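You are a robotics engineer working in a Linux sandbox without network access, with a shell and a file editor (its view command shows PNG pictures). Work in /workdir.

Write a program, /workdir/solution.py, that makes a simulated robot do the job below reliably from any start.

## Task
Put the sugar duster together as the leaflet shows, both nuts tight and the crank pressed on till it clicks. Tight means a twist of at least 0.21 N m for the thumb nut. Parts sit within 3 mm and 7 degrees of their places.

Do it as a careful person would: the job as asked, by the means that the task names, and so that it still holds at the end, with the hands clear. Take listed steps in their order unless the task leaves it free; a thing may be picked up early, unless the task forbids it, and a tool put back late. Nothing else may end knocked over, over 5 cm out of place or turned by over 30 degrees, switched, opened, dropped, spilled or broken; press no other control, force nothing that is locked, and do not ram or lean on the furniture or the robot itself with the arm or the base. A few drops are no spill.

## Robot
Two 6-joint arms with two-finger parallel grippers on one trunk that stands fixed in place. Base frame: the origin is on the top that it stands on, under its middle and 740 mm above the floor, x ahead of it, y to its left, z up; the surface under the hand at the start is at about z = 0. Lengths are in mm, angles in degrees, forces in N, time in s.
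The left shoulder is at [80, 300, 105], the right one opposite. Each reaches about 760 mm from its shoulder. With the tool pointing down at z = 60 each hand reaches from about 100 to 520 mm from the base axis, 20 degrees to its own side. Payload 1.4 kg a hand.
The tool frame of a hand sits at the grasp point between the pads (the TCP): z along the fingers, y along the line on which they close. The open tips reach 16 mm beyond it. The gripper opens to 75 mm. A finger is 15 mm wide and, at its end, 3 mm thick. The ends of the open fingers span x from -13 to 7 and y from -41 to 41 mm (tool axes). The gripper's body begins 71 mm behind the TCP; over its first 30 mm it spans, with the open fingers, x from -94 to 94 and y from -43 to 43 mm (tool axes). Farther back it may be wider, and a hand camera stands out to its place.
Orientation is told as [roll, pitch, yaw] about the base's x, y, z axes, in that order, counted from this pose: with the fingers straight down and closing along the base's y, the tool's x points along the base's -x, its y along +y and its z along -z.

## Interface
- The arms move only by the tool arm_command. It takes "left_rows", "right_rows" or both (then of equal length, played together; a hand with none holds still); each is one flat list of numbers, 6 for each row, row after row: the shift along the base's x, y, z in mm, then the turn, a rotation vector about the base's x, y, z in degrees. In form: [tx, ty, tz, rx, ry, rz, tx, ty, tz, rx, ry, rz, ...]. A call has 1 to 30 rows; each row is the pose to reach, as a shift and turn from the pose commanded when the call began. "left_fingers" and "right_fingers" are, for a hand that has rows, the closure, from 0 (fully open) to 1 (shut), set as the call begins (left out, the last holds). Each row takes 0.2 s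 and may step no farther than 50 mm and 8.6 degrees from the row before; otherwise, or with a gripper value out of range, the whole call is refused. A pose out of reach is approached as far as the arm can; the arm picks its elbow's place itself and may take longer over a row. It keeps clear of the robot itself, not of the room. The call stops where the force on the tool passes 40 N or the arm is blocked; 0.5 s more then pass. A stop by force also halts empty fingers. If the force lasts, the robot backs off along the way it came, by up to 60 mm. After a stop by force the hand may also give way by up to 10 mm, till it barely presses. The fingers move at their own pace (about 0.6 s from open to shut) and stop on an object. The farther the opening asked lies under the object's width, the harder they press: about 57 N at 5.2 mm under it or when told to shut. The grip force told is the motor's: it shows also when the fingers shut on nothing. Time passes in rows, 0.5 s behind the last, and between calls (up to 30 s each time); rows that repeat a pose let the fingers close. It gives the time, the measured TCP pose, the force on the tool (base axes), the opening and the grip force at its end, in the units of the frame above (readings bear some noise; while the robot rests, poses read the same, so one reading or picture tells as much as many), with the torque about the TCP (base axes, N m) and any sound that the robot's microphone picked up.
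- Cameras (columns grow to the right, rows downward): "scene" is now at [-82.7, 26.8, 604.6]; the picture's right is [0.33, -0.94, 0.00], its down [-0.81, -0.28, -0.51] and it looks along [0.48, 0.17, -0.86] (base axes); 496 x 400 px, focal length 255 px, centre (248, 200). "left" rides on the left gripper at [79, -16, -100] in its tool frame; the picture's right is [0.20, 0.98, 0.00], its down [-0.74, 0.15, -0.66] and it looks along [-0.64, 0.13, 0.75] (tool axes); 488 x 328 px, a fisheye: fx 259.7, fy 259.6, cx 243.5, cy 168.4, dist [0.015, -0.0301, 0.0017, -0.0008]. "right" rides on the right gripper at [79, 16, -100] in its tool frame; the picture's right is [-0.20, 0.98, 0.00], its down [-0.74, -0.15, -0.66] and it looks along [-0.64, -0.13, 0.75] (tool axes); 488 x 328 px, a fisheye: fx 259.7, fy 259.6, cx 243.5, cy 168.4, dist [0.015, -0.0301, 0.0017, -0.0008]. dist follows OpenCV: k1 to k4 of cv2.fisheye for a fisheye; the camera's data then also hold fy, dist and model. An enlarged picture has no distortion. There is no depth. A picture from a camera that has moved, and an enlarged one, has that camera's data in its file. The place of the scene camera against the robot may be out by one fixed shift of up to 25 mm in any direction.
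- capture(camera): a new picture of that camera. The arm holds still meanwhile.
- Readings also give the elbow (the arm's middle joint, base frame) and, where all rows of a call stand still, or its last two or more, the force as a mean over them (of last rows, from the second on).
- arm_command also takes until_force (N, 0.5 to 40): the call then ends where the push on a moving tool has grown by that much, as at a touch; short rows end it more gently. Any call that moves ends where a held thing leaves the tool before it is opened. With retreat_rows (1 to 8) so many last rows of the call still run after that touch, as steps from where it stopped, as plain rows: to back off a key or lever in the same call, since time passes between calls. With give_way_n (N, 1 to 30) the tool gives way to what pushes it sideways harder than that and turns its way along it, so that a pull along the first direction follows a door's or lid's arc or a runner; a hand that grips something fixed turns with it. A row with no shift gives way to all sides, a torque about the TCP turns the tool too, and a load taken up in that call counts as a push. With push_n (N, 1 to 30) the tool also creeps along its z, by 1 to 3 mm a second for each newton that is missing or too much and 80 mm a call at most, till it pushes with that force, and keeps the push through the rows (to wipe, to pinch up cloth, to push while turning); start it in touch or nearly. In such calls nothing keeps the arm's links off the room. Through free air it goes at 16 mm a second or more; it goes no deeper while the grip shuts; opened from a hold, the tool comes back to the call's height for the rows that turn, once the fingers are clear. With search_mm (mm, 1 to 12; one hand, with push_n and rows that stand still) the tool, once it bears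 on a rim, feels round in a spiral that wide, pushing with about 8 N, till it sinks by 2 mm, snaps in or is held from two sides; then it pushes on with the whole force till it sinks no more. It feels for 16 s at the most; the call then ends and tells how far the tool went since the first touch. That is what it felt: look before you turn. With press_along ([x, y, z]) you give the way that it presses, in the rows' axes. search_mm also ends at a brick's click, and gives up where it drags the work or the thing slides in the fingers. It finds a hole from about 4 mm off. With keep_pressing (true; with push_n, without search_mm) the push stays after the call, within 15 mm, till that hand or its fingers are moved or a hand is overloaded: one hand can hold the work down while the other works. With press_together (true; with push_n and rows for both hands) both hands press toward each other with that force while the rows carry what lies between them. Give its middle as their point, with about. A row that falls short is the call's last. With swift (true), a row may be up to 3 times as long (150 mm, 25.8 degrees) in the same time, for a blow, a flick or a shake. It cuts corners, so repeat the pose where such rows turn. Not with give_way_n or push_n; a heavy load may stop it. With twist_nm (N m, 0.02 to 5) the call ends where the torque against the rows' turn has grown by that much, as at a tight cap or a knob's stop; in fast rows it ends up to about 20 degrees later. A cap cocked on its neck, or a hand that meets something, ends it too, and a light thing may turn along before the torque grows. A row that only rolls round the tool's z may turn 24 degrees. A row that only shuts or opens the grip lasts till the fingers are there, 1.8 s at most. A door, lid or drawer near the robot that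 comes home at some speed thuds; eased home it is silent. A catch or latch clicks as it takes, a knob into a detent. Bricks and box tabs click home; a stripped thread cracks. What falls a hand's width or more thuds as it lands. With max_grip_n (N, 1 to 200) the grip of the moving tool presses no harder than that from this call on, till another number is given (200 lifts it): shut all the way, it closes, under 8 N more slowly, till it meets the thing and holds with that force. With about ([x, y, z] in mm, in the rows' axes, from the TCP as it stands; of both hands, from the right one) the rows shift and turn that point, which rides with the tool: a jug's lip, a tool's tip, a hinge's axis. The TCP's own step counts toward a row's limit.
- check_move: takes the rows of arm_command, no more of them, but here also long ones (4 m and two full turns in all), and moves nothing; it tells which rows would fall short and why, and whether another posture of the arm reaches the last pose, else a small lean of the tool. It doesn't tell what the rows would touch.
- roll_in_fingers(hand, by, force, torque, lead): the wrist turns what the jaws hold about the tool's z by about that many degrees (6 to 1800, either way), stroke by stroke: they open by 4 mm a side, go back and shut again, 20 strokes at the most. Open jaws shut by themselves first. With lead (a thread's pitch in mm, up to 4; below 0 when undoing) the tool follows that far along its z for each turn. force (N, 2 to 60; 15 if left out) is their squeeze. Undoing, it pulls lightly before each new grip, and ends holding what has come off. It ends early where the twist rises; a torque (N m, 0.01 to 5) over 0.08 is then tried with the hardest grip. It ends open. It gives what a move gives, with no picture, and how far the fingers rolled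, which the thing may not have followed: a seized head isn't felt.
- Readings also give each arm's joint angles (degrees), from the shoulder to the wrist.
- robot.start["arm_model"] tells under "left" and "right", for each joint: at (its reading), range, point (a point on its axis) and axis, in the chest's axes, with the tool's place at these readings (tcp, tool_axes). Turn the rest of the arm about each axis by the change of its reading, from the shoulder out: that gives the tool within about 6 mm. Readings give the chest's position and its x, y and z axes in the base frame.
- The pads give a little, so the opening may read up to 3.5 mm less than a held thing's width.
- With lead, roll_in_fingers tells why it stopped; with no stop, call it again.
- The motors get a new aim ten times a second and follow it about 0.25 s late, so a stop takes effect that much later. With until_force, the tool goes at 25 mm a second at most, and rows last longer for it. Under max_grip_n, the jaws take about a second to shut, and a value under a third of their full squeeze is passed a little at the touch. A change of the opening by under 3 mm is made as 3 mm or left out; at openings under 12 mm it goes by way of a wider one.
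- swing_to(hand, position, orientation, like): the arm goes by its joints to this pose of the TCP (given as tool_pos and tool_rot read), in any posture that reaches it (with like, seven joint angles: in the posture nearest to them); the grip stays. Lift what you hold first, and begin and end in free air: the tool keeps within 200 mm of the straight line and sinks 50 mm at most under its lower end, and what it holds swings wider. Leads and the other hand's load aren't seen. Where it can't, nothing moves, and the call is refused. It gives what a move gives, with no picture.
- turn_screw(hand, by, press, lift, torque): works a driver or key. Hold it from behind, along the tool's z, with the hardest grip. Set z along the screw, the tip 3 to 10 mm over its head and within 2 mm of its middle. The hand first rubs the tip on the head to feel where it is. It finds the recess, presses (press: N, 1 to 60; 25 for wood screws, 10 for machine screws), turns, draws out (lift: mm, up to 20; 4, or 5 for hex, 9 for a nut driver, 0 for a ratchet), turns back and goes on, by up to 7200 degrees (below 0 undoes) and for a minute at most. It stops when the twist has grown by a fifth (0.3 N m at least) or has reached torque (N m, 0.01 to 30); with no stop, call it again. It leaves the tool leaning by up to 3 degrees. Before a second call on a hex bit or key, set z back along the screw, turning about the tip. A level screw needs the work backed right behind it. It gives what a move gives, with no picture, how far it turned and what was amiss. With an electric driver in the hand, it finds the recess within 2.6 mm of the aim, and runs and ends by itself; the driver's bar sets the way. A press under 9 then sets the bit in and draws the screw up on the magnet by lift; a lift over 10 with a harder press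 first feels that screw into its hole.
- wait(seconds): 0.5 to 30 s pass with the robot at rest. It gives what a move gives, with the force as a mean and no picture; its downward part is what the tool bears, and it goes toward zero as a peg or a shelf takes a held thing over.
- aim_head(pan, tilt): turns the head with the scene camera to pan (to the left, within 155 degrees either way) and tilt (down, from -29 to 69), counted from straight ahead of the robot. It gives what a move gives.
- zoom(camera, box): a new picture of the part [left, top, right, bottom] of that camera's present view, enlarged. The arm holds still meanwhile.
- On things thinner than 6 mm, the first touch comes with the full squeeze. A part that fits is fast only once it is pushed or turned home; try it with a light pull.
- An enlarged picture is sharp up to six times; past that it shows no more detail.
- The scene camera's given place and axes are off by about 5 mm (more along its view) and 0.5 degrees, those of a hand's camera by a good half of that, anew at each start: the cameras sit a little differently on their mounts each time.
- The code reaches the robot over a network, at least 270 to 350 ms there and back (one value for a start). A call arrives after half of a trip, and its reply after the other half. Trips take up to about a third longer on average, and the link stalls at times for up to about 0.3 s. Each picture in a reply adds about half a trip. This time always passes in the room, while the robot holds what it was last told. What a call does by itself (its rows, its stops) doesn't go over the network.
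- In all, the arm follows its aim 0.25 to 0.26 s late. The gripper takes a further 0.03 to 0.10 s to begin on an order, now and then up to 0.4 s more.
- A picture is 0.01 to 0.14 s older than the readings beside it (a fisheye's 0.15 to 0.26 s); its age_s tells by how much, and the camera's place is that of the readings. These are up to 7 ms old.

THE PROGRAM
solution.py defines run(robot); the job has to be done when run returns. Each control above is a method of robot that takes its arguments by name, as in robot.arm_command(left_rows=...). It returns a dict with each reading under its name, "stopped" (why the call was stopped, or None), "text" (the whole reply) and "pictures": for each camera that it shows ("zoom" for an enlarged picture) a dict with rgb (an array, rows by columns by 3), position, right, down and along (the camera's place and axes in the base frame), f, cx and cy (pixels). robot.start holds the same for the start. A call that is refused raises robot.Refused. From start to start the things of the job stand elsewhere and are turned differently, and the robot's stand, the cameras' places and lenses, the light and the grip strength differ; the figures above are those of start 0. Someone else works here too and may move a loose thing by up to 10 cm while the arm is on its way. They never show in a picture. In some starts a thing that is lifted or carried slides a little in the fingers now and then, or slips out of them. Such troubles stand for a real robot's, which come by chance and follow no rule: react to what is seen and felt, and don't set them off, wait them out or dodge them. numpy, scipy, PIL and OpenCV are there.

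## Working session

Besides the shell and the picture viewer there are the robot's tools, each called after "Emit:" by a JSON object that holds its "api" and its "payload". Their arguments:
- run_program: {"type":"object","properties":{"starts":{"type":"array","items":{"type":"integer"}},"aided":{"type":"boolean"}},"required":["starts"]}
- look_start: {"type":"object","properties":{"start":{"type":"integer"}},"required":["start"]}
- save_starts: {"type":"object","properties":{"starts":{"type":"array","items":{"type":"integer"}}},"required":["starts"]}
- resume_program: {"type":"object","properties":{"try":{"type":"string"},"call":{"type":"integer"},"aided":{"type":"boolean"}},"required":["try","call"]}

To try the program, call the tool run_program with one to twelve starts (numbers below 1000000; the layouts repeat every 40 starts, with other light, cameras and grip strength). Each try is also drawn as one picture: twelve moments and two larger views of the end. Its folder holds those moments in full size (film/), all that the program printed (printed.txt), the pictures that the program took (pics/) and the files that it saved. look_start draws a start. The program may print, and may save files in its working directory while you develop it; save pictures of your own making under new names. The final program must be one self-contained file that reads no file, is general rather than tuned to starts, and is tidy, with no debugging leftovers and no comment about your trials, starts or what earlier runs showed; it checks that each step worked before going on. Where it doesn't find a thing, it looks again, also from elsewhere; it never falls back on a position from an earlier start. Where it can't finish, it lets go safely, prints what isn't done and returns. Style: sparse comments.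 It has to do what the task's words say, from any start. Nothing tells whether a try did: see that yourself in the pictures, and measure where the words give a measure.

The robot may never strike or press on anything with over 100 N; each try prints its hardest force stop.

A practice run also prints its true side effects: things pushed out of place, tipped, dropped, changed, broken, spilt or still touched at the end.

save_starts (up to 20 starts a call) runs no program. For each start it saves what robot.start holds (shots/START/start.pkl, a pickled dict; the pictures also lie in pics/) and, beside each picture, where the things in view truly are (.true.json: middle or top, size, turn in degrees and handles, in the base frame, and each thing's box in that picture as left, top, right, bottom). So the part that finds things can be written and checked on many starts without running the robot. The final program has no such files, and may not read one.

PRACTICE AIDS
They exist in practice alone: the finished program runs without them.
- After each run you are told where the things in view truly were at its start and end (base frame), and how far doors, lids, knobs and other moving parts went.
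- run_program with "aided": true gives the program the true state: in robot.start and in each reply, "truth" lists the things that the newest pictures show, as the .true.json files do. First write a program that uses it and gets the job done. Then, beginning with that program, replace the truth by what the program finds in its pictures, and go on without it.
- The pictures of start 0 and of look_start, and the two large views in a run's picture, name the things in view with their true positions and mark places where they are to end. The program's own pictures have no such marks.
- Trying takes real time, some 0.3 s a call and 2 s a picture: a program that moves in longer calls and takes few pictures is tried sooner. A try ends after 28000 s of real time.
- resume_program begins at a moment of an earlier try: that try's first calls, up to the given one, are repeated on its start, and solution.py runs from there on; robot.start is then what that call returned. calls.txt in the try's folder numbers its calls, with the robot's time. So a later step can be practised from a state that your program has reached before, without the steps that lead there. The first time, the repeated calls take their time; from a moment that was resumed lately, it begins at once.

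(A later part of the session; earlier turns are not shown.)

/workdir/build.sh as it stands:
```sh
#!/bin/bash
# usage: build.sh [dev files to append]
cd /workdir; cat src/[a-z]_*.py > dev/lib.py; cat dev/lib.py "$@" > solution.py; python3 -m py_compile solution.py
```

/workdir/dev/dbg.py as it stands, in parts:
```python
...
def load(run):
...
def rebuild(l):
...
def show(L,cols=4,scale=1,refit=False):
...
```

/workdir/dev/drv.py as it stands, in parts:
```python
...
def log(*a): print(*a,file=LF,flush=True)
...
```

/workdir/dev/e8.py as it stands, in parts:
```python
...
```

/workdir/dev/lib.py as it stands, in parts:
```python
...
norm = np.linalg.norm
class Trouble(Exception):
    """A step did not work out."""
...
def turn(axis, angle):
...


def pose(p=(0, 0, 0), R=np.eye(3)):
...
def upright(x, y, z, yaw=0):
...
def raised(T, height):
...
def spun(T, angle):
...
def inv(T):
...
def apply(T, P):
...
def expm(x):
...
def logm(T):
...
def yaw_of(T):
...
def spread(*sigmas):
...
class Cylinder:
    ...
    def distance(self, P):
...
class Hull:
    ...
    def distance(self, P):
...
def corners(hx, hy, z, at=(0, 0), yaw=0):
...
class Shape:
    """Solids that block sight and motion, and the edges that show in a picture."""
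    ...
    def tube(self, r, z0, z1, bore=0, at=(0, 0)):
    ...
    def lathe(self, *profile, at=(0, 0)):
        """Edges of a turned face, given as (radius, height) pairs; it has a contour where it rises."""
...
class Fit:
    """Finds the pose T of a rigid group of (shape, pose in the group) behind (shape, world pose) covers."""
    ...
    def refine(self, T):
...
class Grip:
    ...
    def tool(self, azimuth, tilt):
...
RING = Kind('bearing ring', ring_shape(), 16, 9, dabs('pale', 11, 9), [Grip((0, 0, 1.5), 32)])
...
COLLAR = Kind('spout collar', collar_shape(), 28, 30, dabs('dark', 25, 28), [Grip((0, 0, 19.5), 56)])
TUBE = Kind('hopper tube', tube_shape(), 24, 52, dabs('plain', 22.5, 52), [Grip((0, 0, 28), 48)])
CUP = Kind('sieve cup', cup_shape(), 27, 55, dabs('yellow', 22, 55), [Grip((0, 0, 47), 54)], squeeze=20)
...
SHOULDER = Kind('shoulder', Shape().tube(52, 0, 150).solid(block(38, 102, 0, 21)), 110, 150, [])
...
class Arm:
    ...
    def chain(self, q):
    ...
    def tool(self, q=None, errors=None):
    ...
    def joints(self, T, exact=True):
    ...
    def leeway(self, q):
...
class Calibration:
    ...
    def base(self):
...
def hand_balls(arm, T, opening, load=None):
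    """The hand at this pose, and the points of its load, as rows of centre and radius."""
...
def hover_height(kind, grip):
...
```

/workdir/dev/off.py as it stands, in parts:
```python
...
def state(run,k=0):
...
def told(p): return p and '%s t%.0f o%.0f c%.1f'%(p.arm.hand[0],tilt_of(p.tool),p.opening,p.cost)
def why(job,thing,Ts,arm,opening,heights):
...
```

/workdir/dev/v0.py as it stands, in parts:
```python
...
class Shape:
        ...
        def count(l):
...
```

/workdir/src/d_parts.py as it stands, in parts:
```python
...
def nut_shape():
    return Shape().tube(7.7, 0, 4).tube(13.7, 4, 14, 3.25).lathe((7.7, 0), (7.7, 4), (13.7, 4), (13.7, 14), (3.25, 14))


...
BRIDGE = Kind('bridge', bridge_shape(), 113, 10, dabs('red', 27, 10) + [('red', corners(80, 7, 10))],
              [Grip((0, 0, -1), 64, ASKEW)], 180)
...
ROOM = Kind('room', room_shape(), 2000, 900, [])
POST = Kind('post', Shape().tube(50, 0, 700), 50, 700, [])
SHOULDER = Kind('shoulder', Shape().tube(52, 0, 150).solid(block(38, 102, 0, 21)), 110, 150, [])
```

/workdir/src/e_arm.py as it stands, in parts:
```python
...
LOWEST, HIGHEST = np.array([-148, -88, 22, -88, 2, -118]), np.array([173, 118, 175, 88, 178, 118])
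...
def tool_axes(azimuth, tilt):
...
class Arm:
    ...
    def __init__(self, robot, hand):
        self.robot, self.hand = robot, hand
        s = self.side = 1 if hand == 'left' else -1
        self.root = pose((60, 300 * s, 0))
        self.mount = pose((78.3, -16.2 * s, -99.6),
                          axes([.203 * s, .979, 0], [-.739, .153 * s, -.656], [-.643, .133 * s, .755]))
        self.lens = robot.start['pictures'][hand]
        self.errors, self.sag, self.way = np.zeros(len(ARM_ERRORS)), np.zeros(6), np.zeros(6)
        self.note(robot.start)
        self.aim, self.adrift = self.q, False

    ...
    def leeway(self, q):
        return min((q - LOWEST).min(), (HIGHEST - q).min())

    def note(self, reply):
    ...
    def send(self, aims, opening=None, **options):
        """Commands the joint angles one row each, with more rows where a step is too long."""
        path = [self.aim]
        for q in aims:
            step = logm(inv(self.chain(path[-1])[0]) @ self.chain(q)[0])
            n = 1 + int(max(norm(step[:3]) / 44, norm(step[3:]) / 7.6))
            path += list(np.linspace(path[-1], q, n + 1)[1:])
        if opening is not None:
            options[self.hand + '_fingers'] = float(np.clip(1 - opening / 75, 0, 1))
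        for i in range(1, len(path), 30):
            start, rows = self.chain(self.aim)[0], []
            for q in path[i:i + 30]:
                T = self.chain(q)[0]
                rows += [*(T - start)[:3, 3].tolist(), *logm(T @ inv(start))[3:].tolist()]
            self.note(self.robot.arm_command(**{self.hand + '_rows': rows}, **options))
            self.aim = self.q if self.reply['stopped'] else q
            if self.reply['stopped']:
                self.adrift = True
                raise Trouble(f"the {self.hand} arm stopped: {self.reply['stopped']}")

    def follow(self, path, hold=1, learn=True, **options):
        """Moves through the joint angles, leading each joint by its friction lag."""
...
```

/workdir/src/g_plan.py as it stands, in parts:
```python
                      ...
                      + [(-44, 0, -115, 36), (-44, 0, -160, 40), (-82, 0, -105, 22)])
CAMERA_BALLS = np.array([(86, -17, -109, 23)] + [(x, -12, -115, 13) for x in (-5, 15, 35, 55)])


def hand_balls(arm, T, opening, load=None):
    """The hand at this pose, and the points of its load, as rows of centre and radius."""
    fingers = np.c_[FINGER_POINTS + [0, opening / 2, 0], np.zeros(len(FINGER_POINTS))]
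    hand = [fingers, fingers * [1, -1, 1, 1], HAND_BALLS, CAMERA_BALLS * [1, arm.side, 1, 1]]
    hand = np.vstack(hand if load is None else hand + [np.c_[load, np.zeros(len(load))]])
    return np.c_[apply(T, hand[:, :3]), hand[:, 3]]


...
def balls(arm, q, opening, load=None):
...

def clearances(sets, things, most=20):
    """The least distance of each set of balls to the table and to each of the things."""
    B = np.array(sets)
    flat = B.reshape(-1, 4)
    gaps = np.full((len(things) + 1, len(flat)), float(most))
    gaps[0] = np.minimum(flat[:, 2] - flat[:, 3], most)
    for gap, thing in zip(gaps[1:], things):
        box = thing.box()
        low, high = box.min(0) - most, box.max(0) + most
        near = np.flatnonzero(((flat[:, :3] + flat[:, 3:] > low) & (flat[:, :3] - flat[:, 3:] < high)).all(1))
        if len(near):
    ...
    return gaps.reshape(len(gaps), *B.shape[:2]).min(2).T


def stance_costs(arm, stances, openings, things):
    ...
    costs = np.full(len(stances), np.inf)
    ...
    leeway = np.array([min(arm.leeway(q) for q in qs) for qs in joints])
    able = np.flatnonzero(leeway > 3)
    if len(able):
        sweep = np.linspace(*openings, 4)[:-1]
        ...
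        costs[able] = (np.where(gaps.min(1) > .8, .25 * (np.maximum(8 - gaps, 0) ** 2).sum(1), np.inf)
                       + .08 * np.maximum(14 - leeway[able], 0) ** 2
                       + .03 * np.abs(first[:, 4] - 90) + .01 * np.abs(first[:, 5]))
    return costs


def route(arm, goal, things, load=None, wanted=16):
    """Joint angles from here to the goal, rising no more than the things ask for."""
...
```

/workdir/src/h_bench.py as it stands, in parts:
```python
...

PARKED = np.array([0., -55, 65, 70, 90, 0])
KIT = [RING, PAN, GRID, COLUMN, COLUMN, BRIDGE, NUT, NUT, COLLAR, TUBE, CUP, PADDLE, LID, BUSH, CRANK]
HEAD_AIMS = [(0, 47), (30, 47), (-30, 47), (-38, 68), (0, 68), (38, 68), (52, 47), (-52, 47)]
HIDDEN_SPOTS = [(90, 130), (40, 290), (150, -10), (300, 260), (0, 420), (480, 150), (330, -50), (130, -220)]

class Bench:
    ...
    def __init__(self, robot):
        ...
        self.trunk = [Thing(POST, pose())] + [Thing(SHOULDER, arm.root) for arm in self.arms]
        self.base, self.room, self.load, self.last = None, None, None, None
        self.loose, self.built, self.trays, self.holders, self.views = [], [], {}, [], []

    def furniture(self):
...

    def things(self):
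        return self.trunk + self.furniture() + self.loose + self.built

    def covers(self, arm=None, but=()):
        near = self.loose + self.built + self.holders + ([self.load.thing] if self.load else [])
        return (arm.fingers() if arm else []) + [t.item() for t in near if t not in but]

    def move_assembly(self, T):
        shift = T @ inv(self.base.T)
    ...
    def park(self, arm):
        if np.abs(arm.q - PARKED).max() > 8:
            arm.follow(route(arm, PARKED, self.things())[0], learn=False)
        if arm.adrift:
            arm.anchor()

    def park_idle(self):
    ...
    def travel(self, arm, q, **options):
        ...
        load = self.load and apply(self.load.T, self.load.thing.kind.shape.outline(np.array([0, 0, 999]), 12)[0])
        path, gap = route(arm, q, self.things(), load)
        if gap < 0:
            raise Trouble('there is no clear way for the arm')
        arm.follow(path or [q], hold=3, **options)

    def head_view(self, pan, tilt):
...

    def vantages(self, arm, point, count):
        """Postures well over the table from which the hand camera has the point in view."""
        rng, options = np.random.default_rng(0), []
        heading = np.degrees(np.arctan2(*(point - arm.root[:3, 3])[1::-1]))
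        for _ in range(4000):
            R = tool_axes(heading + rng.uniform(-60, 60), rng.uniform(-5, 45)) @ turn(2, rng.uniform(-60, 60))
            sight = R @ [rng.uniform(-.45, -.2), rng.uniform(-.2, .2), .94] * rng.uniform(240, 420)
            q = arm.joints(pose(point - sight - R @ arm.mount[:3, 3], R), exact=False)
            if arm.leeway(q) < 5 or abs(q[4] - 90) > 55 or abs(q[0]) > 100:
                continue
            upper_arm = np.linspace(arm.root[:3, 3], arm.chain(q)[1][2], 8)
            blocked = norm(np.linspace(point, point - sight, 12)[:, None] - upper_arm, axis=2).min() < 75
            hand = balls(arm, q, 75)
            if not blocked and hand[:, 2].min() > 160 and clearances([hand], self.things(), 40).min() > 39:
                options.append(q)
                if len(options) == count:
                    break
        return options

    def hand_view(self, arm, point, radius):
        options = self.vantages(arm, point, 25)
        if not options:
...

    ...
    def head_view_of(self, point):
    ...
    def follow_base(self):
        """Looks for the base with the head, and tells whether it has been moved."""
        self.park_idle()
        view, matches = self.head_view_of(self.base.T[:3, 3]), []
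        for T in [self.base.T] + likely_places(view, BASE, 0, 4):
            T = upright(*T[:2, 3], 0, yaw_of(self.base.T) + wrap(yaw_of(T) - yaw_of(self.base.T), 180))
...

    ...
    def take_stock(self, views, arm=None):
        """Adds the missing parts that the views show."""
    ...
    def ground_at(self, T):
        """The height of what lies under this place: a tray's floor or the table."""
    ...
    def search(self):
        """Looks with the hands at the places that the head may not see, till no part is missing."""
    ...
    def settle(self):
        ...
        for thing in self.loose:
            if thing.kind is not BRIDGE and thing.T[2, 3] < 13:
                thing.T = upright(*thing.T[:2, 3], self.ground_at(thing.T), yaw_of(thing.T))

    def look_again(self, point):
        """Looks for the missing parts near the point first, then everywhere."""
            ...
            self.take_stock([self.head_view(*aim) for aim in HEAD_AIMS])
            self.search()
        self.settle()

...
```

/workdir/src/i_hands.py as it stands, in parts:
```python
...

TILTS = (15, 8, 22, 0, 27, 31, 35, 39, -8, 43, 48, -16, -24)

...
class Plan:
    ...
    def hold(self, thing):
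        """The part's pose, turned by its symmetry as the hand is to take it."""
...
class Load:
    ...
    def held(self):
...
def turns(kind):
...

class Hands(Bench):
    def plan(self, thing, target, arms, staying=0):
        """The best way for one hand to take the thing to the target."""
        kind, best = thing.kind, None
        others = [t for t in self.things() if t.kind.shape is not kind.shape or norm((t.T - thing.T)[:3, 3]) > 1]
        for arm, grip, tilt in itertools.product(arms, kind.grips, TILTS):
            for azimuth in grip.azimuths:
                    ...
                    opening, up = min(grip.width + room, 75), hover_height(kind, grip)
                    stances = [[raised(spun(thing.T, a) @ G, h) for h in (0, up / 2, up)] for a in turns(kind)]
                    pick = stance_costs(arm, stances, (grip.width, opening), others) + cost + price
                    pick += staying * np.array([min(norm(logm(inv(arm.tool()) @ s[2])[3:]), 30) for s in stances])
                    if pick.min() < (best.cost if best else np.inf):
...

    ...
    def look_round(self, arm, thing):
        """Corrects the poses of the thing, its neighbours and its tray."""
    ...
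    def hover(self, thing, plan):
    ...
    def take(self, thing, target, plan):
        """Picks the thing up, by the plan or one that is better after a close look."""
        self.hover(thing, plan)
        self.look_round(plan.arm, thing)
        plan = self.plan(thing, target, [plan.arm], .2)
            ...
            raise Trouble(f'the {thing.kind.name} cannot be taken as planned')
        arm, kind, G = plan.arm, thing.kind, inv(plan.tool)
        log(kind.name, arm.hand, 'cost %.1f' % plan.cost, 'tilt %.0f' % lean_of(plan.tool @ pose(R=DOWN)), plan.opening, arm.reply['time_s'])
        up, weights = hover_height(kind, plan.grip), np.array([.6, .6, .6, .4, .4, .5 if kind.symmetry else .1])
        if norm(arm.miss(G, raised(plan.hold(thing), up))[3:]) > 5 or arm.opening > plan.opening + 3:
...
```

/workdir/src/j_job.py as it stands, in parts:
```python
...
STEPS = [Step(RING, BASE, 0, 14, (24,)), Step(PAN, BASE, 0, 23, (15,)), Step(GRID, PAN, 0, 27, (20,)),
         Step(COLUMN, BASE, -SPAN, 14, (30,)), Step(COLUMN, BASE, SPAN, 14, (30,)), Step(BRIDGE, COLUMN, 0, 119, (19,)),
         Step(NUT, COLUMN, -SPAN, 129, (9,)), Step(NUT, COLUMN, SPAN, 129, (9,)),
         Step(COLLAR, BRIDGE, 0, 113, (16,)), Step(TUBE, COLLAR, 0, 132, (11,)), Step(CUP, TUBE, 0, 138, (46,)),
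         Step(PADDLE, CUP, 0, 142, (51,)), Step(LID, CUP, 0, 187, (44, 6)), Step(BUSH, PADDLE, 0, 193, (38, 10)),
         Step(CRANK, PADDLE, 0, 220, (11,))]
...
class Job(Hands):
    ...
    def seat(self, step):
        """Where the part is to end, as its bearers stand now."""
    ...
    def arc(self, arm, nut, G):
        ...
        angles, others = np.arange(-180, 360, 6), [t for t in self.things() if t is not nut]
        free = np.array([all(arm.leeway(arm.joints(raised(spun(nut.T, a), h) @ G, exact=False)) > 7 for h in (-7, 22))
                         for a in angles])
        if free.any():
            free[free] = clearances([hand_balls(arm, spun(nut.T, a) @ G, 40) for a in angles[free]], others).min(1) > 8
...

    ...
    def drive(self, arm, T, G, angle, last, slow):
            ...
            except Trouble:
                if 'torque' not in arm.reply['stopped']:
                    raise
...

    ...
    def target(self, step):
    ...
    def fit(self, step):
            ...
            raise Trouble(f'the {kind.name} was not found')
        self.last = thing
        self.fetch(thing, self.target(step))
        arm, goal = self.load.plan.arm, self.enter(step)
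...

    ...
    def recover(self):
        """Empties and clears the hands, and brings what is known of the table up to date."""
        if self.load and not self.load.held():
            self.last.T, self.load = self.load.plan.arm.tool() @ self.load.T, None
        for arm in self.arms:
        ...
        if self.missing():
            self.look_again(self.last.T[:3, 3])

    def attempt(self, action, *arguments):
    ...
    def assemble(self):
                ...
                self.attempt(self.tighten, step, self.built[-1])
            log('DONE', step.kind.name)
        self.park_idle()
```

View /workdir/m1.png

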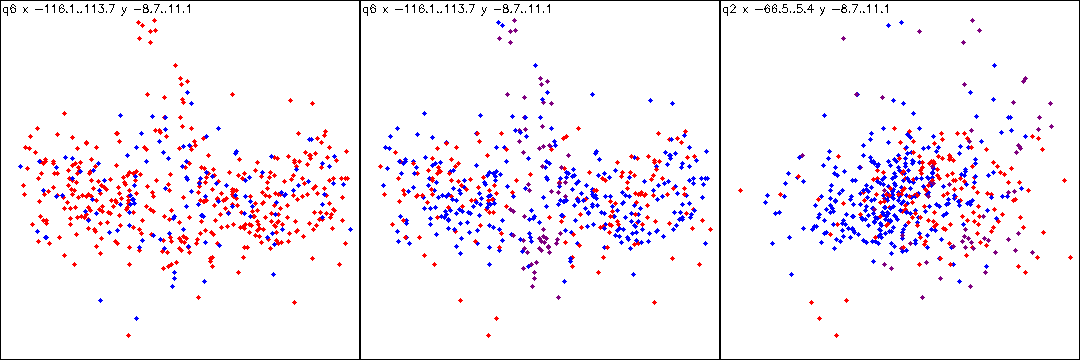

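```bash
cd /workdir; cat > dev/t31.py <<'E'
exec(open('/workdir/dev/off.py').read())
job=state('028_start4'); arm=job.arms[0]; arm.errors=arm.errors*0
PED=Hull(np.r_[corners(24,110,0),corners(24,110,56),corners(54,54,62)])
def self_gap(arm,q,opening):
    T,P,_=arm.chain(q); b=hand_balls(arm,T,opening); c=b[:,:3]-P[1]; u=(P[2]-P[1])/264
    return (np.min([norm(c,axis=1)-49,norm(c-np.clip(c@u,0,264)[:,None]*u,axis=1)-39,PED.distance(b[:,:3]-arm.root[:3,3])],axis=0)-.7*b[:,3]).min()
import sys
for kind in (RING,COLLAR,TUBE,CUP):
  grip=kind.grips[0]; print(kind.name)
  for h in (0,30,55,75):
    row=[]
    for r in (100,110,120,135,150,170):
        T=upright(60+r*np.cos(np.radians(h)),300+r*np.sin(np.radians(h)),0); best=(-99,0,0)
        if SHOULDER.shape.distance(apply(inv(arm.root),T[None,:3,3]))[0]<kind.radius: row.append(' '*14); continue
        for tilt in range(-36,49,6):
            G=grip.tool(0,tilt)
            for a in range(0,360,10):
                qs=[arm.joints(raised(spun(T,a)@G,z),False) for z in (0,hover_height(kind,grip)-8)]
                if min(arm.leeway(q) for q in qs)>3 and hand_balls(arm,spun(T,a)@G,50)[:,2].min()>0:
                    best=max(best,(min(self_gap(arm,q,min(75,grip.width+12)) for q in qs),tilt,qs[0][5]))
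        row.append('%3.0f(%3d,%4.0f) '%best)
    print('  ',h,''.join(row))
E
python3 dev/t31.py
```

```text
bearing ring
   0  29(-36,  13)  36(-36,  14)  43(-36,  15)  54(-36,  20)  67(-36,  21)  78(-36,  23) 
   30  18(-36,   7)  25(-36,   7)  31(-36,  11)  45(-36,  12)  56(-36,  17)  75(-24,  22) 
   55   5(-36, -18)  13(-36, -20)  19(-30, -23)  29(-18, -31)  43(-24, -29)  58(-24, -31) 
   75                                            25(-36,  -6)  36(-36,  -2)  50(-36,   2) 
spout collar
   0  22(-36,  10)  30(-36,  11)  37(-36,  11)  47(-36,  16)  60(-36,  17)  74(-30,  20) 
   30  12(-36,   3)  19(-36,   4)  26(-36,   7)  39(-36,   8)  51(-36,  13)  67(-18,  25) 
   55                              17(-36, -13)  28(-36, -18)  38(-30, -21)  55(-12, -37) 
   75                                            25(-36,  -2)  34(-36,  -2)  47(-18,   9) 
hopper tube
   0  15(-18,  15)  23(-30,  12)  32(-30,  13)  45(-30,  13)  54(-30,  14)  71(-30,  20) 
   30  12(-30,   8)  18(-30,   8)  28(-30,   8)  38(-18,  17)  53(-30,  14)  69(-18,  25) 
   55                12(-24, -25)  17(-36, -17)  29(-36, -18)  39(-12, -36)  57(-12, -37) 
   75                                            24(-30,  -2)  33(-24,   3)  47(-18,   9) 
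sieve cup
   0  17(-30,  11)  23(-30,   8)  29(-30,  13)  43(-30,  13)  54(-30,  14)  69(-30,  20) 
   30  10(-30,   4)  17(-18,  10)  27(-30,   8)  37(-30,   9)  52(-18,  17)  67(-18,  25) 
   55                              17( -6, -30)  28(-30, -20)  38(-24, -24)  56(-12, -37) 
   75                                            22(-30, -11)  33(-24,   3)  47(-18,   9) 
```

```bash
cd /workdir; python3 - <<'E'
def sub(f,a,b,n=1):
    s=open(f).read(); assert s.count(a)>=1,(f,a); open(f,'w').write(s.replace(a,b) if n==0 else s.replace(a,b,n))
f='src/e_arm.py'
sub(f,"""        return min((q - LOWEST).min(), (HIGHEST - q).min())
""","""        \"\"\"Degrees to spare before a joint ends, or the wrist comes over the first axis.\"\"\"
        wrist = 20 + np.array([264, 252, 74]) @ np.sin(np.radians(np.cumsum(q[1:4]) - [0, 13.8, 0]))
        return min((q - LOWEST).min(), (HIGHEST - q).min(), (wrist - 40) / 4)
""")
sub(f,"""            self.note(self.robot.arm_command(**{self.hand + '_rows': rows}, **options))
            self.aim = self.q if self.reply['stopped'] else q
            if self.reply['stopped']:
                self.adrift = True
                raise Trouble(f"the {self.hand} arm stopped: {self.reply['stopped']}")
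""","""            self.note(self.robot.arm_command(**{self.hand + '_rows': rows}, **options))
            self.stop = self.reply['stopped'] or 'out of reach' * ('out of reach' in self.reply['text'])
            self.aim = self.q if self.stop else q
            if self.stop:
                self.adrift = True
                raise Trouble(f'the {self.hand} arm stopped: {self.stop}')
""")
sub(f,"self.aim, self.adrift = self.q, False","self.aim, self.stop, self.adrift = self.q, '', False")
sub('src/j_job.py',"if 'torque' not in arm.reply['stopped']:","if 'torque' not in arm.stop:")
f='src/g_plan.py'
sub(f,"""def hand_balls(""","""PEDESTAL = Hull(np.r_[corners(24, 110, 0), corners(24, 110, 56), corners(54, 54, 62)])


def hand_balls(""")
sub(f,"""for x in (-5, 15, 35, 55)])


PEDESTAL""","""for x in (-5, 15, 35, 55)])
PEDESTAL""")
sub(f,"""def clearances(""","""def own_gap(arm, q, opening):
    \"\"\"How much nearer to its own shoulder and upper arm the robot would let the hand come.\"\"\"
    if q[2] < 115:
        return 99
    T, P, _ = arm.chain(q)
    hand, along = hand_balls(arm, T, opening), (P[2] - P[1]) / 264
    C = hand[:, :3] - P[1]
    gaps = [norm(C, axis=1) - 49, norm(C - np.outer(np.clip(C @ along, 0, 264), along), axis=1) - 40,
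            PEDESTAL.distance(hand[:, :3] - arm.root[:3, 3])]
    return (gaps - .7 * hand[:, 3]).min()


def clearances(""")
sub(f,"""    able = np.flatnonzero(leeway > 3)
""","""    own = np.array([min(own_gap(arm, q, openings[1]) for q in qs) if spare > 3 else 0 for qs, spare in zip(joints, leeway)])
    able = np.flatnonzero(own > 7)
""")
sub(f,"""                       + .08 * np.maximum(14 - leeway[able], 0) ** 2
""","""                       + .08 * np.maximum(14 - leeway[able], 0) ** 2 + .08 * np.maximum(22 - own[able], 0) ** 2
""")
s=open(f).read(); s=s[:s.index('def route(')]+'''def route(arm, start, goal, things, load=None, wanted=16):
    """Joint angles from the start to the goal, rising no more than the things ask for, and their least gap."""
    options = []
    for shoulder, elbow in RISES:
        rise = np.array([0, shoulder, elbow, -shoulder - elbow, 0, 0])
        high = [np.clip(q + rise, np.minimum(LOWEST + 4, q), np.maximum(HIGHEST - 4, q)) for q in (start, goal)]
        for way in high, [high[0], goal], [start, high[1]]:
            stops, path = [start, *way, goal], [start]
            for a, b in zip(stops, stops[1:]):
                path += steps(a, b)
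            gaps = clearances([balls(arm, q, arm.opening, load) for q in path], things).min(1)
            gaps = np.minimum(gaps, [min(own_gap(arm, q, arm.opening) - 4, 10 * arm.leeway(q)) for q in path])
            between = gaps[1:-1].min(initial=99)
            options.append((between - min(wanted, gaps[0] - 1, gaps[-1] - 1), between - min(gaps[0] - 1, 0), path[1:]))
            if options[-1][0] >= 0:
                return path[1:], options[-1][1]
    _, gap, path = max(options, key=lambda option: option[0])
    return path, gap


'''
s=s.replace("def route(",'''def steps(a, b):
    n = int(np.ceil(np.abs((b - a) / [3.5, 3.5, 4, 6, 6, 8]).max()))
    return list(np.linspace(a, b, n + 1)[1:])


def route(''')
s=s.replace("PEDESTAL = Hull","RISES = [(0, 0), (-4, -2), (-2, -8), (-8, -4), (0, -18), (-14, -5), (-12, -14), (0, -35), (-24, -4), (-24, -18),\n         (-12, -35), (-40, 0), (-40, -20)]  # of shoulder and elbow\nPEDESTAL = Hull")
open(f,'w').write(s)
f='src/h_bench.py'
sub(f,"PARKED = np.array([0., -55, 65, 70, 90, 0])","FOLDED, PARKED = np.array([0., -30, 105, 10, 90, 0]), np.array([0., -30, 105, -60, 90, 0])")
sub(f,"""            arm.follow(route(arm, PARKED, self.things())[0], learn=False)
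""","""            arm.follow(route(arm, arm.q, FOLDED, self.things())[0] + steps(FOLDED, PARKED), learn=False)
""")
sub(f,"""        path, gap = route(arm, q, self.things(), load)
        if gap < 0:
            raise Trouble('there is no clear way for the arm')
        arm.follow(path or [q], hold=3, **options)
""","""        start = FOLDED if np.abs(arm.q - PARKED).max() <= 8 else arm.q
        path, gap = route(arm, start, q, self.things(), load)
        if gap < 0:
            raise Trouble('there is no clear way for the arm')
        arm.follow(steps(arm.q, start) + path or [q], hold=3, **options)
""")
sub(f,"""            R = tool_axes(heading + rng.uniform(-60, 60), rng.uniform(-5, 45)) @ turn(2, rng.uniform(-60, 60))
""","""            R = tool_axes(heading + rng.uniform(-width, width), rng.uniform(-5, 45)) @ turn(2, rng.uniform(-width, width))
""")
sub(f,"        for _ in range(4000):\n","        for width in [60] * 2500 + [130] * 6000:\n")
sub(f,"""            if not blocked and hand[:, 2].min() > 160 and clearances([hand], self.things(), 40).min() > 39:
""","""            if (not blocked and hand[:, 2].min() > 160 and own_gap(arm, q, 75) > 20 and arm.side * hand[:, 1].min() > -190
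                    and clearances([hand], self.things(), 40).min() > 39):
""".replace("arm.side * hand[:, 1].min()","(arm.side * hand[:, 1]).min()"))
f='src/i_hands.py'
sub(f,"-16, -24)","-16, -24, -31)")
E
./build.sh dev/drv.py dev/e8.py; cat > dev/t32.py <<'E'
exec(open('/workdir/dev/off.py').read())
job=state('028_start4'); job.__class__=Job
for a in job.arms: print(a.errors.round(1))
print([(t.kind.name,t.T[:3,3].round()) for t in job.loose[:20] if t.kind is RING], job.base.T[:3,3],yaw_of(job.base.T))
th=[t for t in job.loose if t.kind is RING][0]; th.T=th.T@pose((5.65,.5,-.9))
t=time.time(); print(told(job.plan(th,job.target(STEPS[0]),job.arms)),time.time()-t)
for arm in job.arms:
    why(job,th,[spun(th.T,a) for a in turns(RING)],arm,50,(0,33))
    why(job,th,[spun(job.seat(STEPS[0]),a) for a in turns(RING)],arm,41,(0,38))
for arm in job.arms:
    for x,y in HIDDEN_SPOTS:
        t=time.time(); print(arm.hand,(x,y),len(job.vantages(arm,apply(arm.root,[x,y*arm.side,0]),25)),'%.1f'%(time.time()-t),end='; ')
E
python3 dev/t32.py
```

```text
[ 0.  -0.2 -0.6  2.4 -0.4  5.  -2.8  1.  -1.8 -0.1 -0.4 -0.  -0.2  0.7 -1.3 -0.1  0.2  0.2]
[-1.  -0.5  0.4  5.5 -1.2  2.   6.8 -2.4 -1.5 -0.6 -0.1 -0.   1.4 -0.2  1.9 -0.2 -0.1 -0.1]
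[('bearing ring', array([121., 153.,   0.]))] [359.39 -41.68   0.  ] 174.94544851272786
None 3.4848549365997314
bearing ring left -31:0.6 table; -24:0.6 table; -16:0.6 table; -8:0.6 table; 0:0.6 table; 8:0.6 table; 15:0.6 table; 22:0.6 table; 27:0.6 table; 31:0.6 table; 35:0.6 table; 39:0.6 table; 43:0.6 table; 48:0.6 table
bearing ring left -31:2.1 base; -24:2.1 base; -16:2.1 base; -8:2.1 base; 0:2.1 base; 8:2.1 base; 15:2.1 base; 22:2.1 base; 27:2.1 base; 31:2.1 base; 35:2.1 base; 39:2.1 base; 43:2.1 base; 48:2.1 base
bearing ring right -31:0.6 table; -24:0.6 table; -16:0.6 table; -8:0.6 table; 0:0.6 table; 8:0.6 table; 15:0.6 table; 22:0.6 table; 27:0.6 table; 31:0.6 table; 35:0.6 table; 39:0.6 table; 43:0.6 table; 48:0.6 table
bearing ring right -31:2.1 base; -24:2.1 base; -16:2.1 base; -8:2.1 base; 0:2.1 base; 8:2.1 base; 15:2.1 base; 22:2.1 base; 27:2.1 base; 31:2.1 base; 35:2.1 base; 39:2.1 base; 43:2.1 base; 48:2.1 base
left (90, 130) 2 1.1; left (40, 290) 25 0.2; left (150, -10) 2 1.1; left (300, 260) 25 0.1; left (0, 420) 25 0.1; left (480, 150) 25 0.1; left (330, -50) 25 0.1; left (130, -220) 25 0.4; right (90, 130) 8 1.1; right (40, 290) 25 0.2; right (150, -10) 5 1.1; right (300, 260) 25 0.1; right (0, 420) 25 1.0; right (480, 150) 25 0.2; right (330, -50) 25 0.1; right (130, -220) 25 0.2; 
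```

```bash
cd /workdir; cat > dev/ed.py <<'E'
def sub(f,a,b,n=1):
    f='/workdir/src/'+f if '/' not in f else f
    s=open(f).read(); assert s.count(a)>=1,(f,a); open(f,'w').write(s.replace(a,b) if n==0 else s.replace(a,b,n))
def between(f,a,b,new):
    f='/workdir/src/'+f if '/' not in f else f
    s=open(f).read(); i=s.index(a); j=s.index(b,i+1) if b else len(s); open(f,'w').write(s[:i]+new+s[j:])
E
cat > dev/t33.py <<'E'
exec(open('/workdir/dev/off.py').read())
import collections
job=state('028_start4'); arm=job.arms[0]
for pt in ((80,95),(100,30),(60,120)):
  point=apply(arm.root,[*pt,0]); rng=np.random.default_rng(0); c=collections.Counter(); good=[]
  heading = np.degrees(np.arctan2(*(point - arm.root[:3, 3])[1::-1])); width=130
  for _ in range(8000):
    az,tilt,roll=rng.uniform(-width, width), rng.uniform(-15, 45),rng.uniform(-width, width)
    R = tool_axes(heading + az,tilt) @ turn(2,roll); s=[rng.uniform(-.5, -.2), rng.uniform(-.45, .45), .94]; d=rng.uniform(220, 420)
    sight = R @ s * d
    q = arm.joints(pose(point - sight - R @ arm.mount[:3, 3], R), exact=False)
    if arm.leeway(q) < 5: c['lee']+=1; continue
    if abs(q[4] - 90) > 55 or abs(q[0]) > 100: c['q']+=1; continue
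    upper_arm = np.linspace(arm.root[:3, 3], arm.chain(q)[1][2], 8)
    blocked = norm(np.linspace(point, point - sight, 12)[:, None] - upper_arm, axis=2).min() < 75
    hand = balls(arm, q, 75)
    k='blocked' if blocked else 'low' if hand[:,2].min()<140 else 'own' if own_gap(arm,q,75)<20 else 'clear' if clearances([hand], job.things(), 40).min()<39 else 'ok'
    c[k]+=1
    if k=='ok': good.append([az,tilt,roll,*s[:2],d,hand[:,2].min(),*q])
  print(pt,c); print(np.percentile(good,[5,50,95],axis=0).round(1))
E
python3 dev/t33.py
```

```text
(80, 95) Counter({'lee': 7286, 'low': 597, 'q': 68, 'ok': 32, 'blocked': 15, 'clear': 2})
[[ -48.4   -8.  -120.3   -0.5   -0.4  263.   140.6  -86.6  -45.8  101.4   74.8   75.6 -105.3]
 [   0.8    9.3   26.7   -0.3   -0.3  276.2  148.5  -51.1  -21.9  112.8   80.4   89.3  -56.4]
 [ 109.1   29.   123.7   -0.2    0.4  290.2  164.2  -31.5   -9.   121.7   82.9   98.8   98.8]]
(100, 30) Counter({'lee': 7424, 'low': 486, 'blocked': 35, 'q': 29, 'ok': 22, 'clear': 4})
[[ -48.7    1.9 -116.6   -0.5   -0.4  262.2  142.   -53.2  -47.6  105.8   77.2   78.3 -109.6]
 [  -4.5   11.    65.    -0.3   -0.3  275.3  148.7  -19.2  -25.5  114.    81.8   89.2  -63.6]
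 [  44.4   28.1  127.5   -0.2    0.4  283.1  157.5    5.1  -12.7  122.7   82.8   99.7   93.6]]
(60, 120) Counter({'lee': 7215, 'low': 611, 'q': 117, 'ok': 41, 'blocked': 15, 'clear': 1})
[[ -91.    -6.9 -116.6   -0.5   -0.4  263.1  141.4  -86.8  -43.2   99.8   73.9   78.3 -107.7]
 [  -8.     9.3   23.6   -0.3   -0.3  277.6  148.6  -61.4  -20.4  111.2   80.    89.4  -60. ]
 [  96.4   28.6  126.1   -0.2    0.4  295.8  176.9  -43.6   -7.3  121.4   82.8  104.3   97.6]]
```

```bash
cd /workdir; python3 - <<'E'
exec(open('dev/ed.py').read())
between('h_bench.py','    def vantages(','    def hand_view(','''    def vantages(self, arm, point, count):
        """Postures well over the table from which the hand camera has the point in view, lower ones if need be."""
        rng, options = np.random.default_rng(len(self.calibration.sightings) + self.tries), []
        heading = np.degrees(np.arctan2(*(point - arm.root[:3, 3])[1::-1]))
        for width, floor in [(60, 160)] * 2000 + [(120, 130)] * 6000:
            R = tool_axes(heading + rng.uniform(-width, width), rng.uniform(-5, 45)) @ turn(2, rng.uniform(-width, width))
            sight = R @ [rng.uniform(-.45, -.2), rng.uniform(-width, width) / 300, .94] * rng.uniform(240, 420)
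            q = arm.joints(pose(point - sight - R @ arm.mount[:3, 3], R), exact=False)
            if arm.leeway(q) < 5 or abs(q[4] - 90) > 55 or abs(q[0]) > 100:
                continue
            upper_arm = np.linspace(arm.root[:3, 3], arm.chain(q)[1][2], 8)
            blocked = norm(np.linspace(point, point - sight, 12)[:, None] - upper_arm, axis=2).min() < 75
            hand = balls(arm, q, 75)
            if (not blocked and hand[:, 2].min() > floor and own_gap(arm, q, 75) > 20
                    and clearances([hand], self.things(), 40).min() > 39):
                options.append(q)
                if len(options) == count:
                    break
        return options

''')
sub('h_bench.py',"self.base, self.room, self.load, self.last = None, None, None, None","self.base, self.room, self.load, self.last, self.tries = None, None, None, None, 0")
sub('h_bench.py',"HIDDEN_SPOTS = [(90, 130), (40, 290), (150, -10),","HIDDEN_SPOTS = [(85, 90), (40, 290), (150, -10),")
sub('h_bench.py',"""    def things(self):
        return self.trunk + self.furniture() + self.loose + self.built
""","""    def things(self):
        return self.trunk + self.furniture() + self.loose + self.built

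    def grounded(self, thing):
        \"\"\"The thing's pose without the error in height and lean that a sighting leaves.\"\"\"
        ground = {BRIDGE: 12}.get(thing.kind, self.ground_at(thing.T))
        return upright(*thing.T[:2, 3], ground, yaw_of(thing.T)) if abs(thing.T[2, 3] - ground) < 7 else thing.T
""")
sub('h_bench.py',"""            if thing.kind is not BRIDGE and thing.T[2, 3] < 13:
                thing.T = upright(*thing.T[:2, 3], self.ground_at(thing.T), yaw_of(thing.T))
""","""            thing.T = self.grounded(thing)
""")
sub('h_bench.py',"""        self.park_idle()
        self.take_stock([self.head_view_of(point)])
        for arm in sorted(""","""        self.park_idle()
        self.take_stock([self.head_view_of(point)])
        for arm in sorted(""")
sub('h_bench.py',"""        self.search()
        for tray in""","""        for thing, arm in zip(self.trunk[1:], self.arms):
            thing.T = arm.root @ expm(arm.errors[6:12])
        self.trunk[0].T = pose(np.mean([arm.errors[6:9] for arm in self.arms], axis=0))
        self.search()
        for tray in""")
sub('i_hands.py',"""        kind, best = thing.kind, None
""","""        kind, best, stand = thing.kind, None, self.grounded(thing)
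""")
sub('i_hands.py',"raised(spun(thing.T, a) @ G, h) for h in (0, up / 2, up)]","raised(spun(stand, a) @ G, h) for h in (0, up / 2, up)]")
sub('i_hands.py',"""                    pick += staying""","""                    pick += [sum(12 * (norm(logm(inv(T) @ s[0])) < 22) for T in self.failed) for s in stances]
                    pick += staying""")
sub('i_hands.py',"""        self.hover(thing, plan)
        self.look_round(""","""        self.last, self.trying = thing, plan.hold(thing) @ plan.tool
        self.hover(thing, plan)
        self.look_round(""")
sub('i_hands.py',"""        arm, kind, G = plan.arm, thing.kind, inv(plan.tool)
""","""        arm, kind, G = plan.arm, thing.kind, inv(plan.tool)
        self.trying = plan.hold(thing) @ plan.tool
""")
sub('i_hands.py',"""class Hands(Bench):
""","""class Hands(Bench):
    def __init__(self, robot):
        super().__init__(robot)
        self.trying, self.failed = None, []  # tool poses of grips

""")
sub('j_job.py',"""        self.last = thing
""","")
sub('j_job.py',"""            self.look_again(self.last.T[:3, 3])
""","""            self.look_again((self.last or self.base).T[:3, 3])
""")
sub('j_job.py',"""        if self.load and not self.load.held():
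""","""        self.tries += 1
        if self.trying is not None:
            self.failed.append(self.trying)
        if self.load and not self.load.held():
""")
sub('j_job.py',"""            log('DONE',""","""            self.trying, self.failed = None, []
            log('DONE',""")
sub('j_job.py',"""        free = np.array([all(arm.leeway(arm.joints(raised(spun(nut.T, a), h) @ G, exact=False)) > 7 for h in (-7, 22))
                         for a in angles])
""","""        joints = [[arm.joints(raised(spun(nut.T, a), h) @ G, exact=False) for h in (-7, 22)] for a in angles]
        free = np.array([all(arm.leeway(q) > 7 and own_gap(arm, q, 42) > 12 for q in qs) for qs in joints])
""")
sub('d_parts.py',"Shape().tube(50, 0, 700)","Shape().tube(54, 0, 70).tube(44, 0, 700)")
E
./build.sh dev/drv.py dev/e8.py; sed -i 's/^job=state(.028_start4.); job.__class__=Job/job=state("028_start4"); job.failed=[]; job.tries=0/; /why(/d; /^for arm in job.arms:$/d; s/^    for x,y in HIDDEN/for arm in job.arms:\n    for x,y in HIDDEN/' dev/t32.py; python3 dev/t32.py; cat > dev/t34.py <<'E'
import sys; sys.path.insert(0,'/workdir/dev')
from dbg import *
L=[l for l in load('028_start1') if l['group'][0][0]=='NUT']
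print(len(L)); 
for l in L: print(l['i'],'%.0f'%l['t'],'%.2f/%d'%(l['share'],l['count']),l['T'][:3,3],'d %.0f'%norm((l['cam']-l['T'])[:3,3]))
show([L[i] for i in (1,2,5,6,7,8)],3,1)
E
python3 dev/t34.py
```

```text
[ 0.  -0.2 -0.6  2.4 -0.4  5.  -2.8  1.  -1.8 -0.1 -0.4 -0.  -0.2  0.7 -1.3 -0.1  0.2  0.2]
[-1.  -0.5  0.4  5.5 -1.2  2.   6.8 -2.4 -1.5 -0.6 -0.1 -0.   1.4 -0.2  1.9 -0.2 -0.1 -0.1]
[('bearing ring', array([121., 153.,   0.]))] [359.39 -41.68   0.  ] 174.94544851272786
r t15 o50 c19.4 3.3655967712402344
left (85, 90) 25 0.7; left (40, 290) 25 0.2; left (150, -10) 25 0.5; left (300, 260) 25 0.1; left (0, 420) 25 0.1; left (480, 150) 25 0.2; left (330, -50) 25 0.1; left (130, -220) 25 0.3; right (85, 90) 25 0.6; right (40, 290) 25 0.3; right (150, -10) 25 0.5; right (300, 260) 25 0.2; right (0, 420) 25 1.2; right (480, 150) 25 0.2; right (330, -50) 25 0.1; right (130, -220) 25 0.2; 24
13 249 0.00/0 [342.67 320.23   7.21] d 197
71 505 0.66/133 [377.77 292.51   5.8 ] d 163
72 505 0.19/153 [328.69 317.58   3.37] d 138
74 509 0.86/336 [376.5  290.45   6.82] d 153
75 521 0.92/213 [376.38 290.54  37.26] d 143
77 528 0.94/230 [340.51  -7.31 148.31] d 143
79 531 0.94/214 [342.95  -3.24 151.69] d 143
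82 551 0.89/304 [343.03  -1.41 137.92] d 160
83 562 0.87/354 [340.04  -5.77 135.76] d 141
84 641 0.91/373 [340.73  -6.82 134.13] d 137
85 720 0.84/373 [340.88  -6.82 132.5 ] d 137
86 797 0.91/370 [341.1   -6.67 130.38] d 138
88 838 0.84/346 [341.66  -3.17 129.35] d 145
89 852 0.69/118 [341.62 303.89   5.65] d 171
91 855 0.86/335 [340.22 302.55   7.36] d 155
92 868 0.91/220 [339.63 302.04  39.96] d 142
94 873 0.95/224 [368.96 189.86 151.57] d 142
96 876 0.96/224 [367.73 189.12 153.44] d 142
99 894 0.91/303 [367.31 190.58 137.82] d 159
100 905 0.86/315 [366.03 186.68 137.3 ] d 150
101 983 0.86/330 [366.24 186.14 135.43] d 141
102 1058 0.86/331 [366.24 185.02 133.66] d 141
103 1135 0.84/327 [365.53 184.5  132.06] d 141
105 1184 0.86/302 [364.14 186.88 131.73] d 157
```

View /workdir/m1.png

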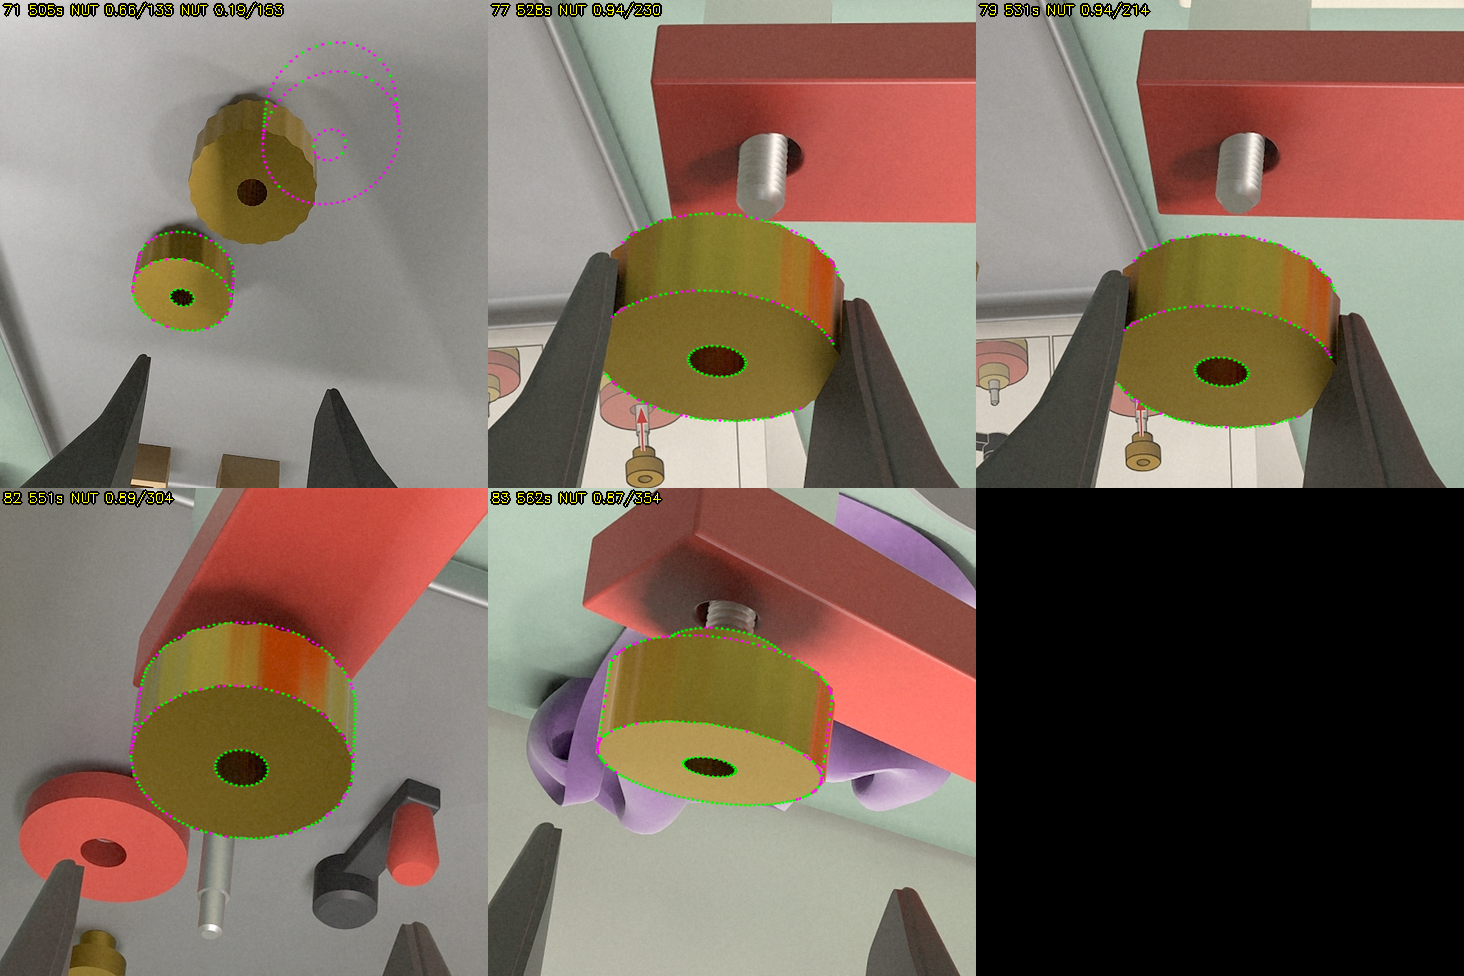

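```bash
cd /workdir; grep -h -B1 "PLACED" runs/02[4-7]_start3/log.txt | grep -v "^--" | paste - - | cut -c1-150; cat > dev/t34.py <<'E'
import sys; sys.path.insert(0,'/workdir/dev')
from dbg import *
A=load('028_start1'); L=[l for l in A if l['i'] in (74,91,82,99,88,105,83,100)]
truez={74:4,91:4,82:135,99:135,88:129,105:129,83:135,100:135}
for r,hole,z0 in ((13.7,3.25,4),(13.9,3.25,4),(14.0,3.25,4),(14.1,3.25,4),(14,3.35,4),(14,3.3,3.8)):
    sh=Shape().tube(7.7, 0, z0).tube(r, z0, 14, hole).lathe((7.7, 0), (7.7, z0), (r, z0), (r, 14), (hole, 14)); out=[]
    for l in L:
        f=rebuild(l); f=Fit(f.view,[(sh,pose())],l['T'],spread(4,4,4,.3,.3,.01),f.covers); m=f.refine(f.refine(l['T']).T); out.append('%.1f/%.2f'%(m.T[2,3]-truez[l['i']],m.share))
    print(r,hole,z0,' '.join(out))
E
python3 dev/t34.py
```

```text
  thumb nut 0.91/353 [-2.08  3.02  2.04 -0.23  0.04 -0.  ]	  PLACED [ -95.2     1.34  137.04   -0.1     0.27 -120.  ]
  thumb nut 0.83/349 [-1.21  1.83  1.97  0.08 -0.22 -0.  ]	  PLACED [  99.46    0.75  136.97   -0.15   -0.22 -105.  ]
  spout collar 0.85/678 [ 0.53  0.58 -0.13  0.2  -0.44  0.  ]	  PLACED [ -0.63   0.5  112.87   0.08  -0.49 -30.  ]
  hopper tube 0.94/389 [-0.91  0.51  0.86  0.34 -0.01  0.  ]	  PLACED [  -0.53    1.79  132.86    0.16   -0.4  -135.  ]
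  sieve cup 0.99/354 [-1.39  1.07  0.49  0.16  0.05  0.  ]	  PLACED [   1.13    1.66  138.49    0.14   -0.17 -135.  ]
  paddle 0.87/103 [-0.85  0.   -0.13  0.11 -0.05  0.  ]	  PLACED [   0.57    3.11  141.87    0.02   -0.15 -120.  ]
  lid 0.95/329 [ 0.42  0.25  0.09 -0.1  -0.09  0.  ]	  PLACED [  -0.09    0.89  187.09   -0.15    0.07 -135.  ]
  bush 0.97/307 [ 0.31  0.18  0.15  0.13  0.06 -0.  ]	  PLACED [ -0.1    1.18 193.15   0.15   0.02 -30.  ]
  crank 0.72/247 [ 2.62  1.11 -0.23 -0.26 -0.28  1.06]	  PLACED [  -0.95    0.05   -0.6    -0.5     0.01 -178.75]
13.7 3.25 4 3.0/0.86 3.2/0.91 0.8/0.86 0.3/0.84 3.7/0.89 3.0/0.88 2.4/0.81 2.7/0.87
13.9 3.25 4 2.2/0.86 2.0/0.91 0.7/0.88 0.2/0.91 2.8/0.85 1.8/0.87 1.6/0.87 1.7/0.87
14.0 3.25 4 1.7/0.85 1.5/0.91 0.7/0.84 0.1/0.94 2.2/0.85 1.2/0.87 1.2/0.87 1.2/0.87
14.1 3.25 4 1.1/0.84 0.8/0.90 0.5/0.84 -0.1/0.93 1.5/0.84 0.6/0.89 0.8/0.85 0.7/0.87
14 3.35 4 1.5/0.87 1.4/0.93 0.7/0.85 0.1/0.94 2.0/0.86 1.0/0.89 1.0/0.90 1.1/0.88
14 3.3 3.8 1.2/0.84 1.2/0.90 0.7/0.78 -0.1/0.88 1.8/0.87 0.8/0.86 0.8/0.81 0.9/0.86
```

```bash
cd /workdir; python3 - <<'E'
exec(open('dev/ed.py').read())
sub('d_parts.py',"tube(13.7, 4, 14, 3.25).lathe((7.7, 0), (7.7, 4), (13.7, 4), (13.7, 14), (3.25, 14))","tube(14.2, 4, 14, 3.35).lathe((7.7, 0), (7.7, 4), (14.2, 4), (14.2, 14), (3.35, 14))")
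E
./build.sh dev/drv.py dev/e8.py
```

```text
(no output)
```

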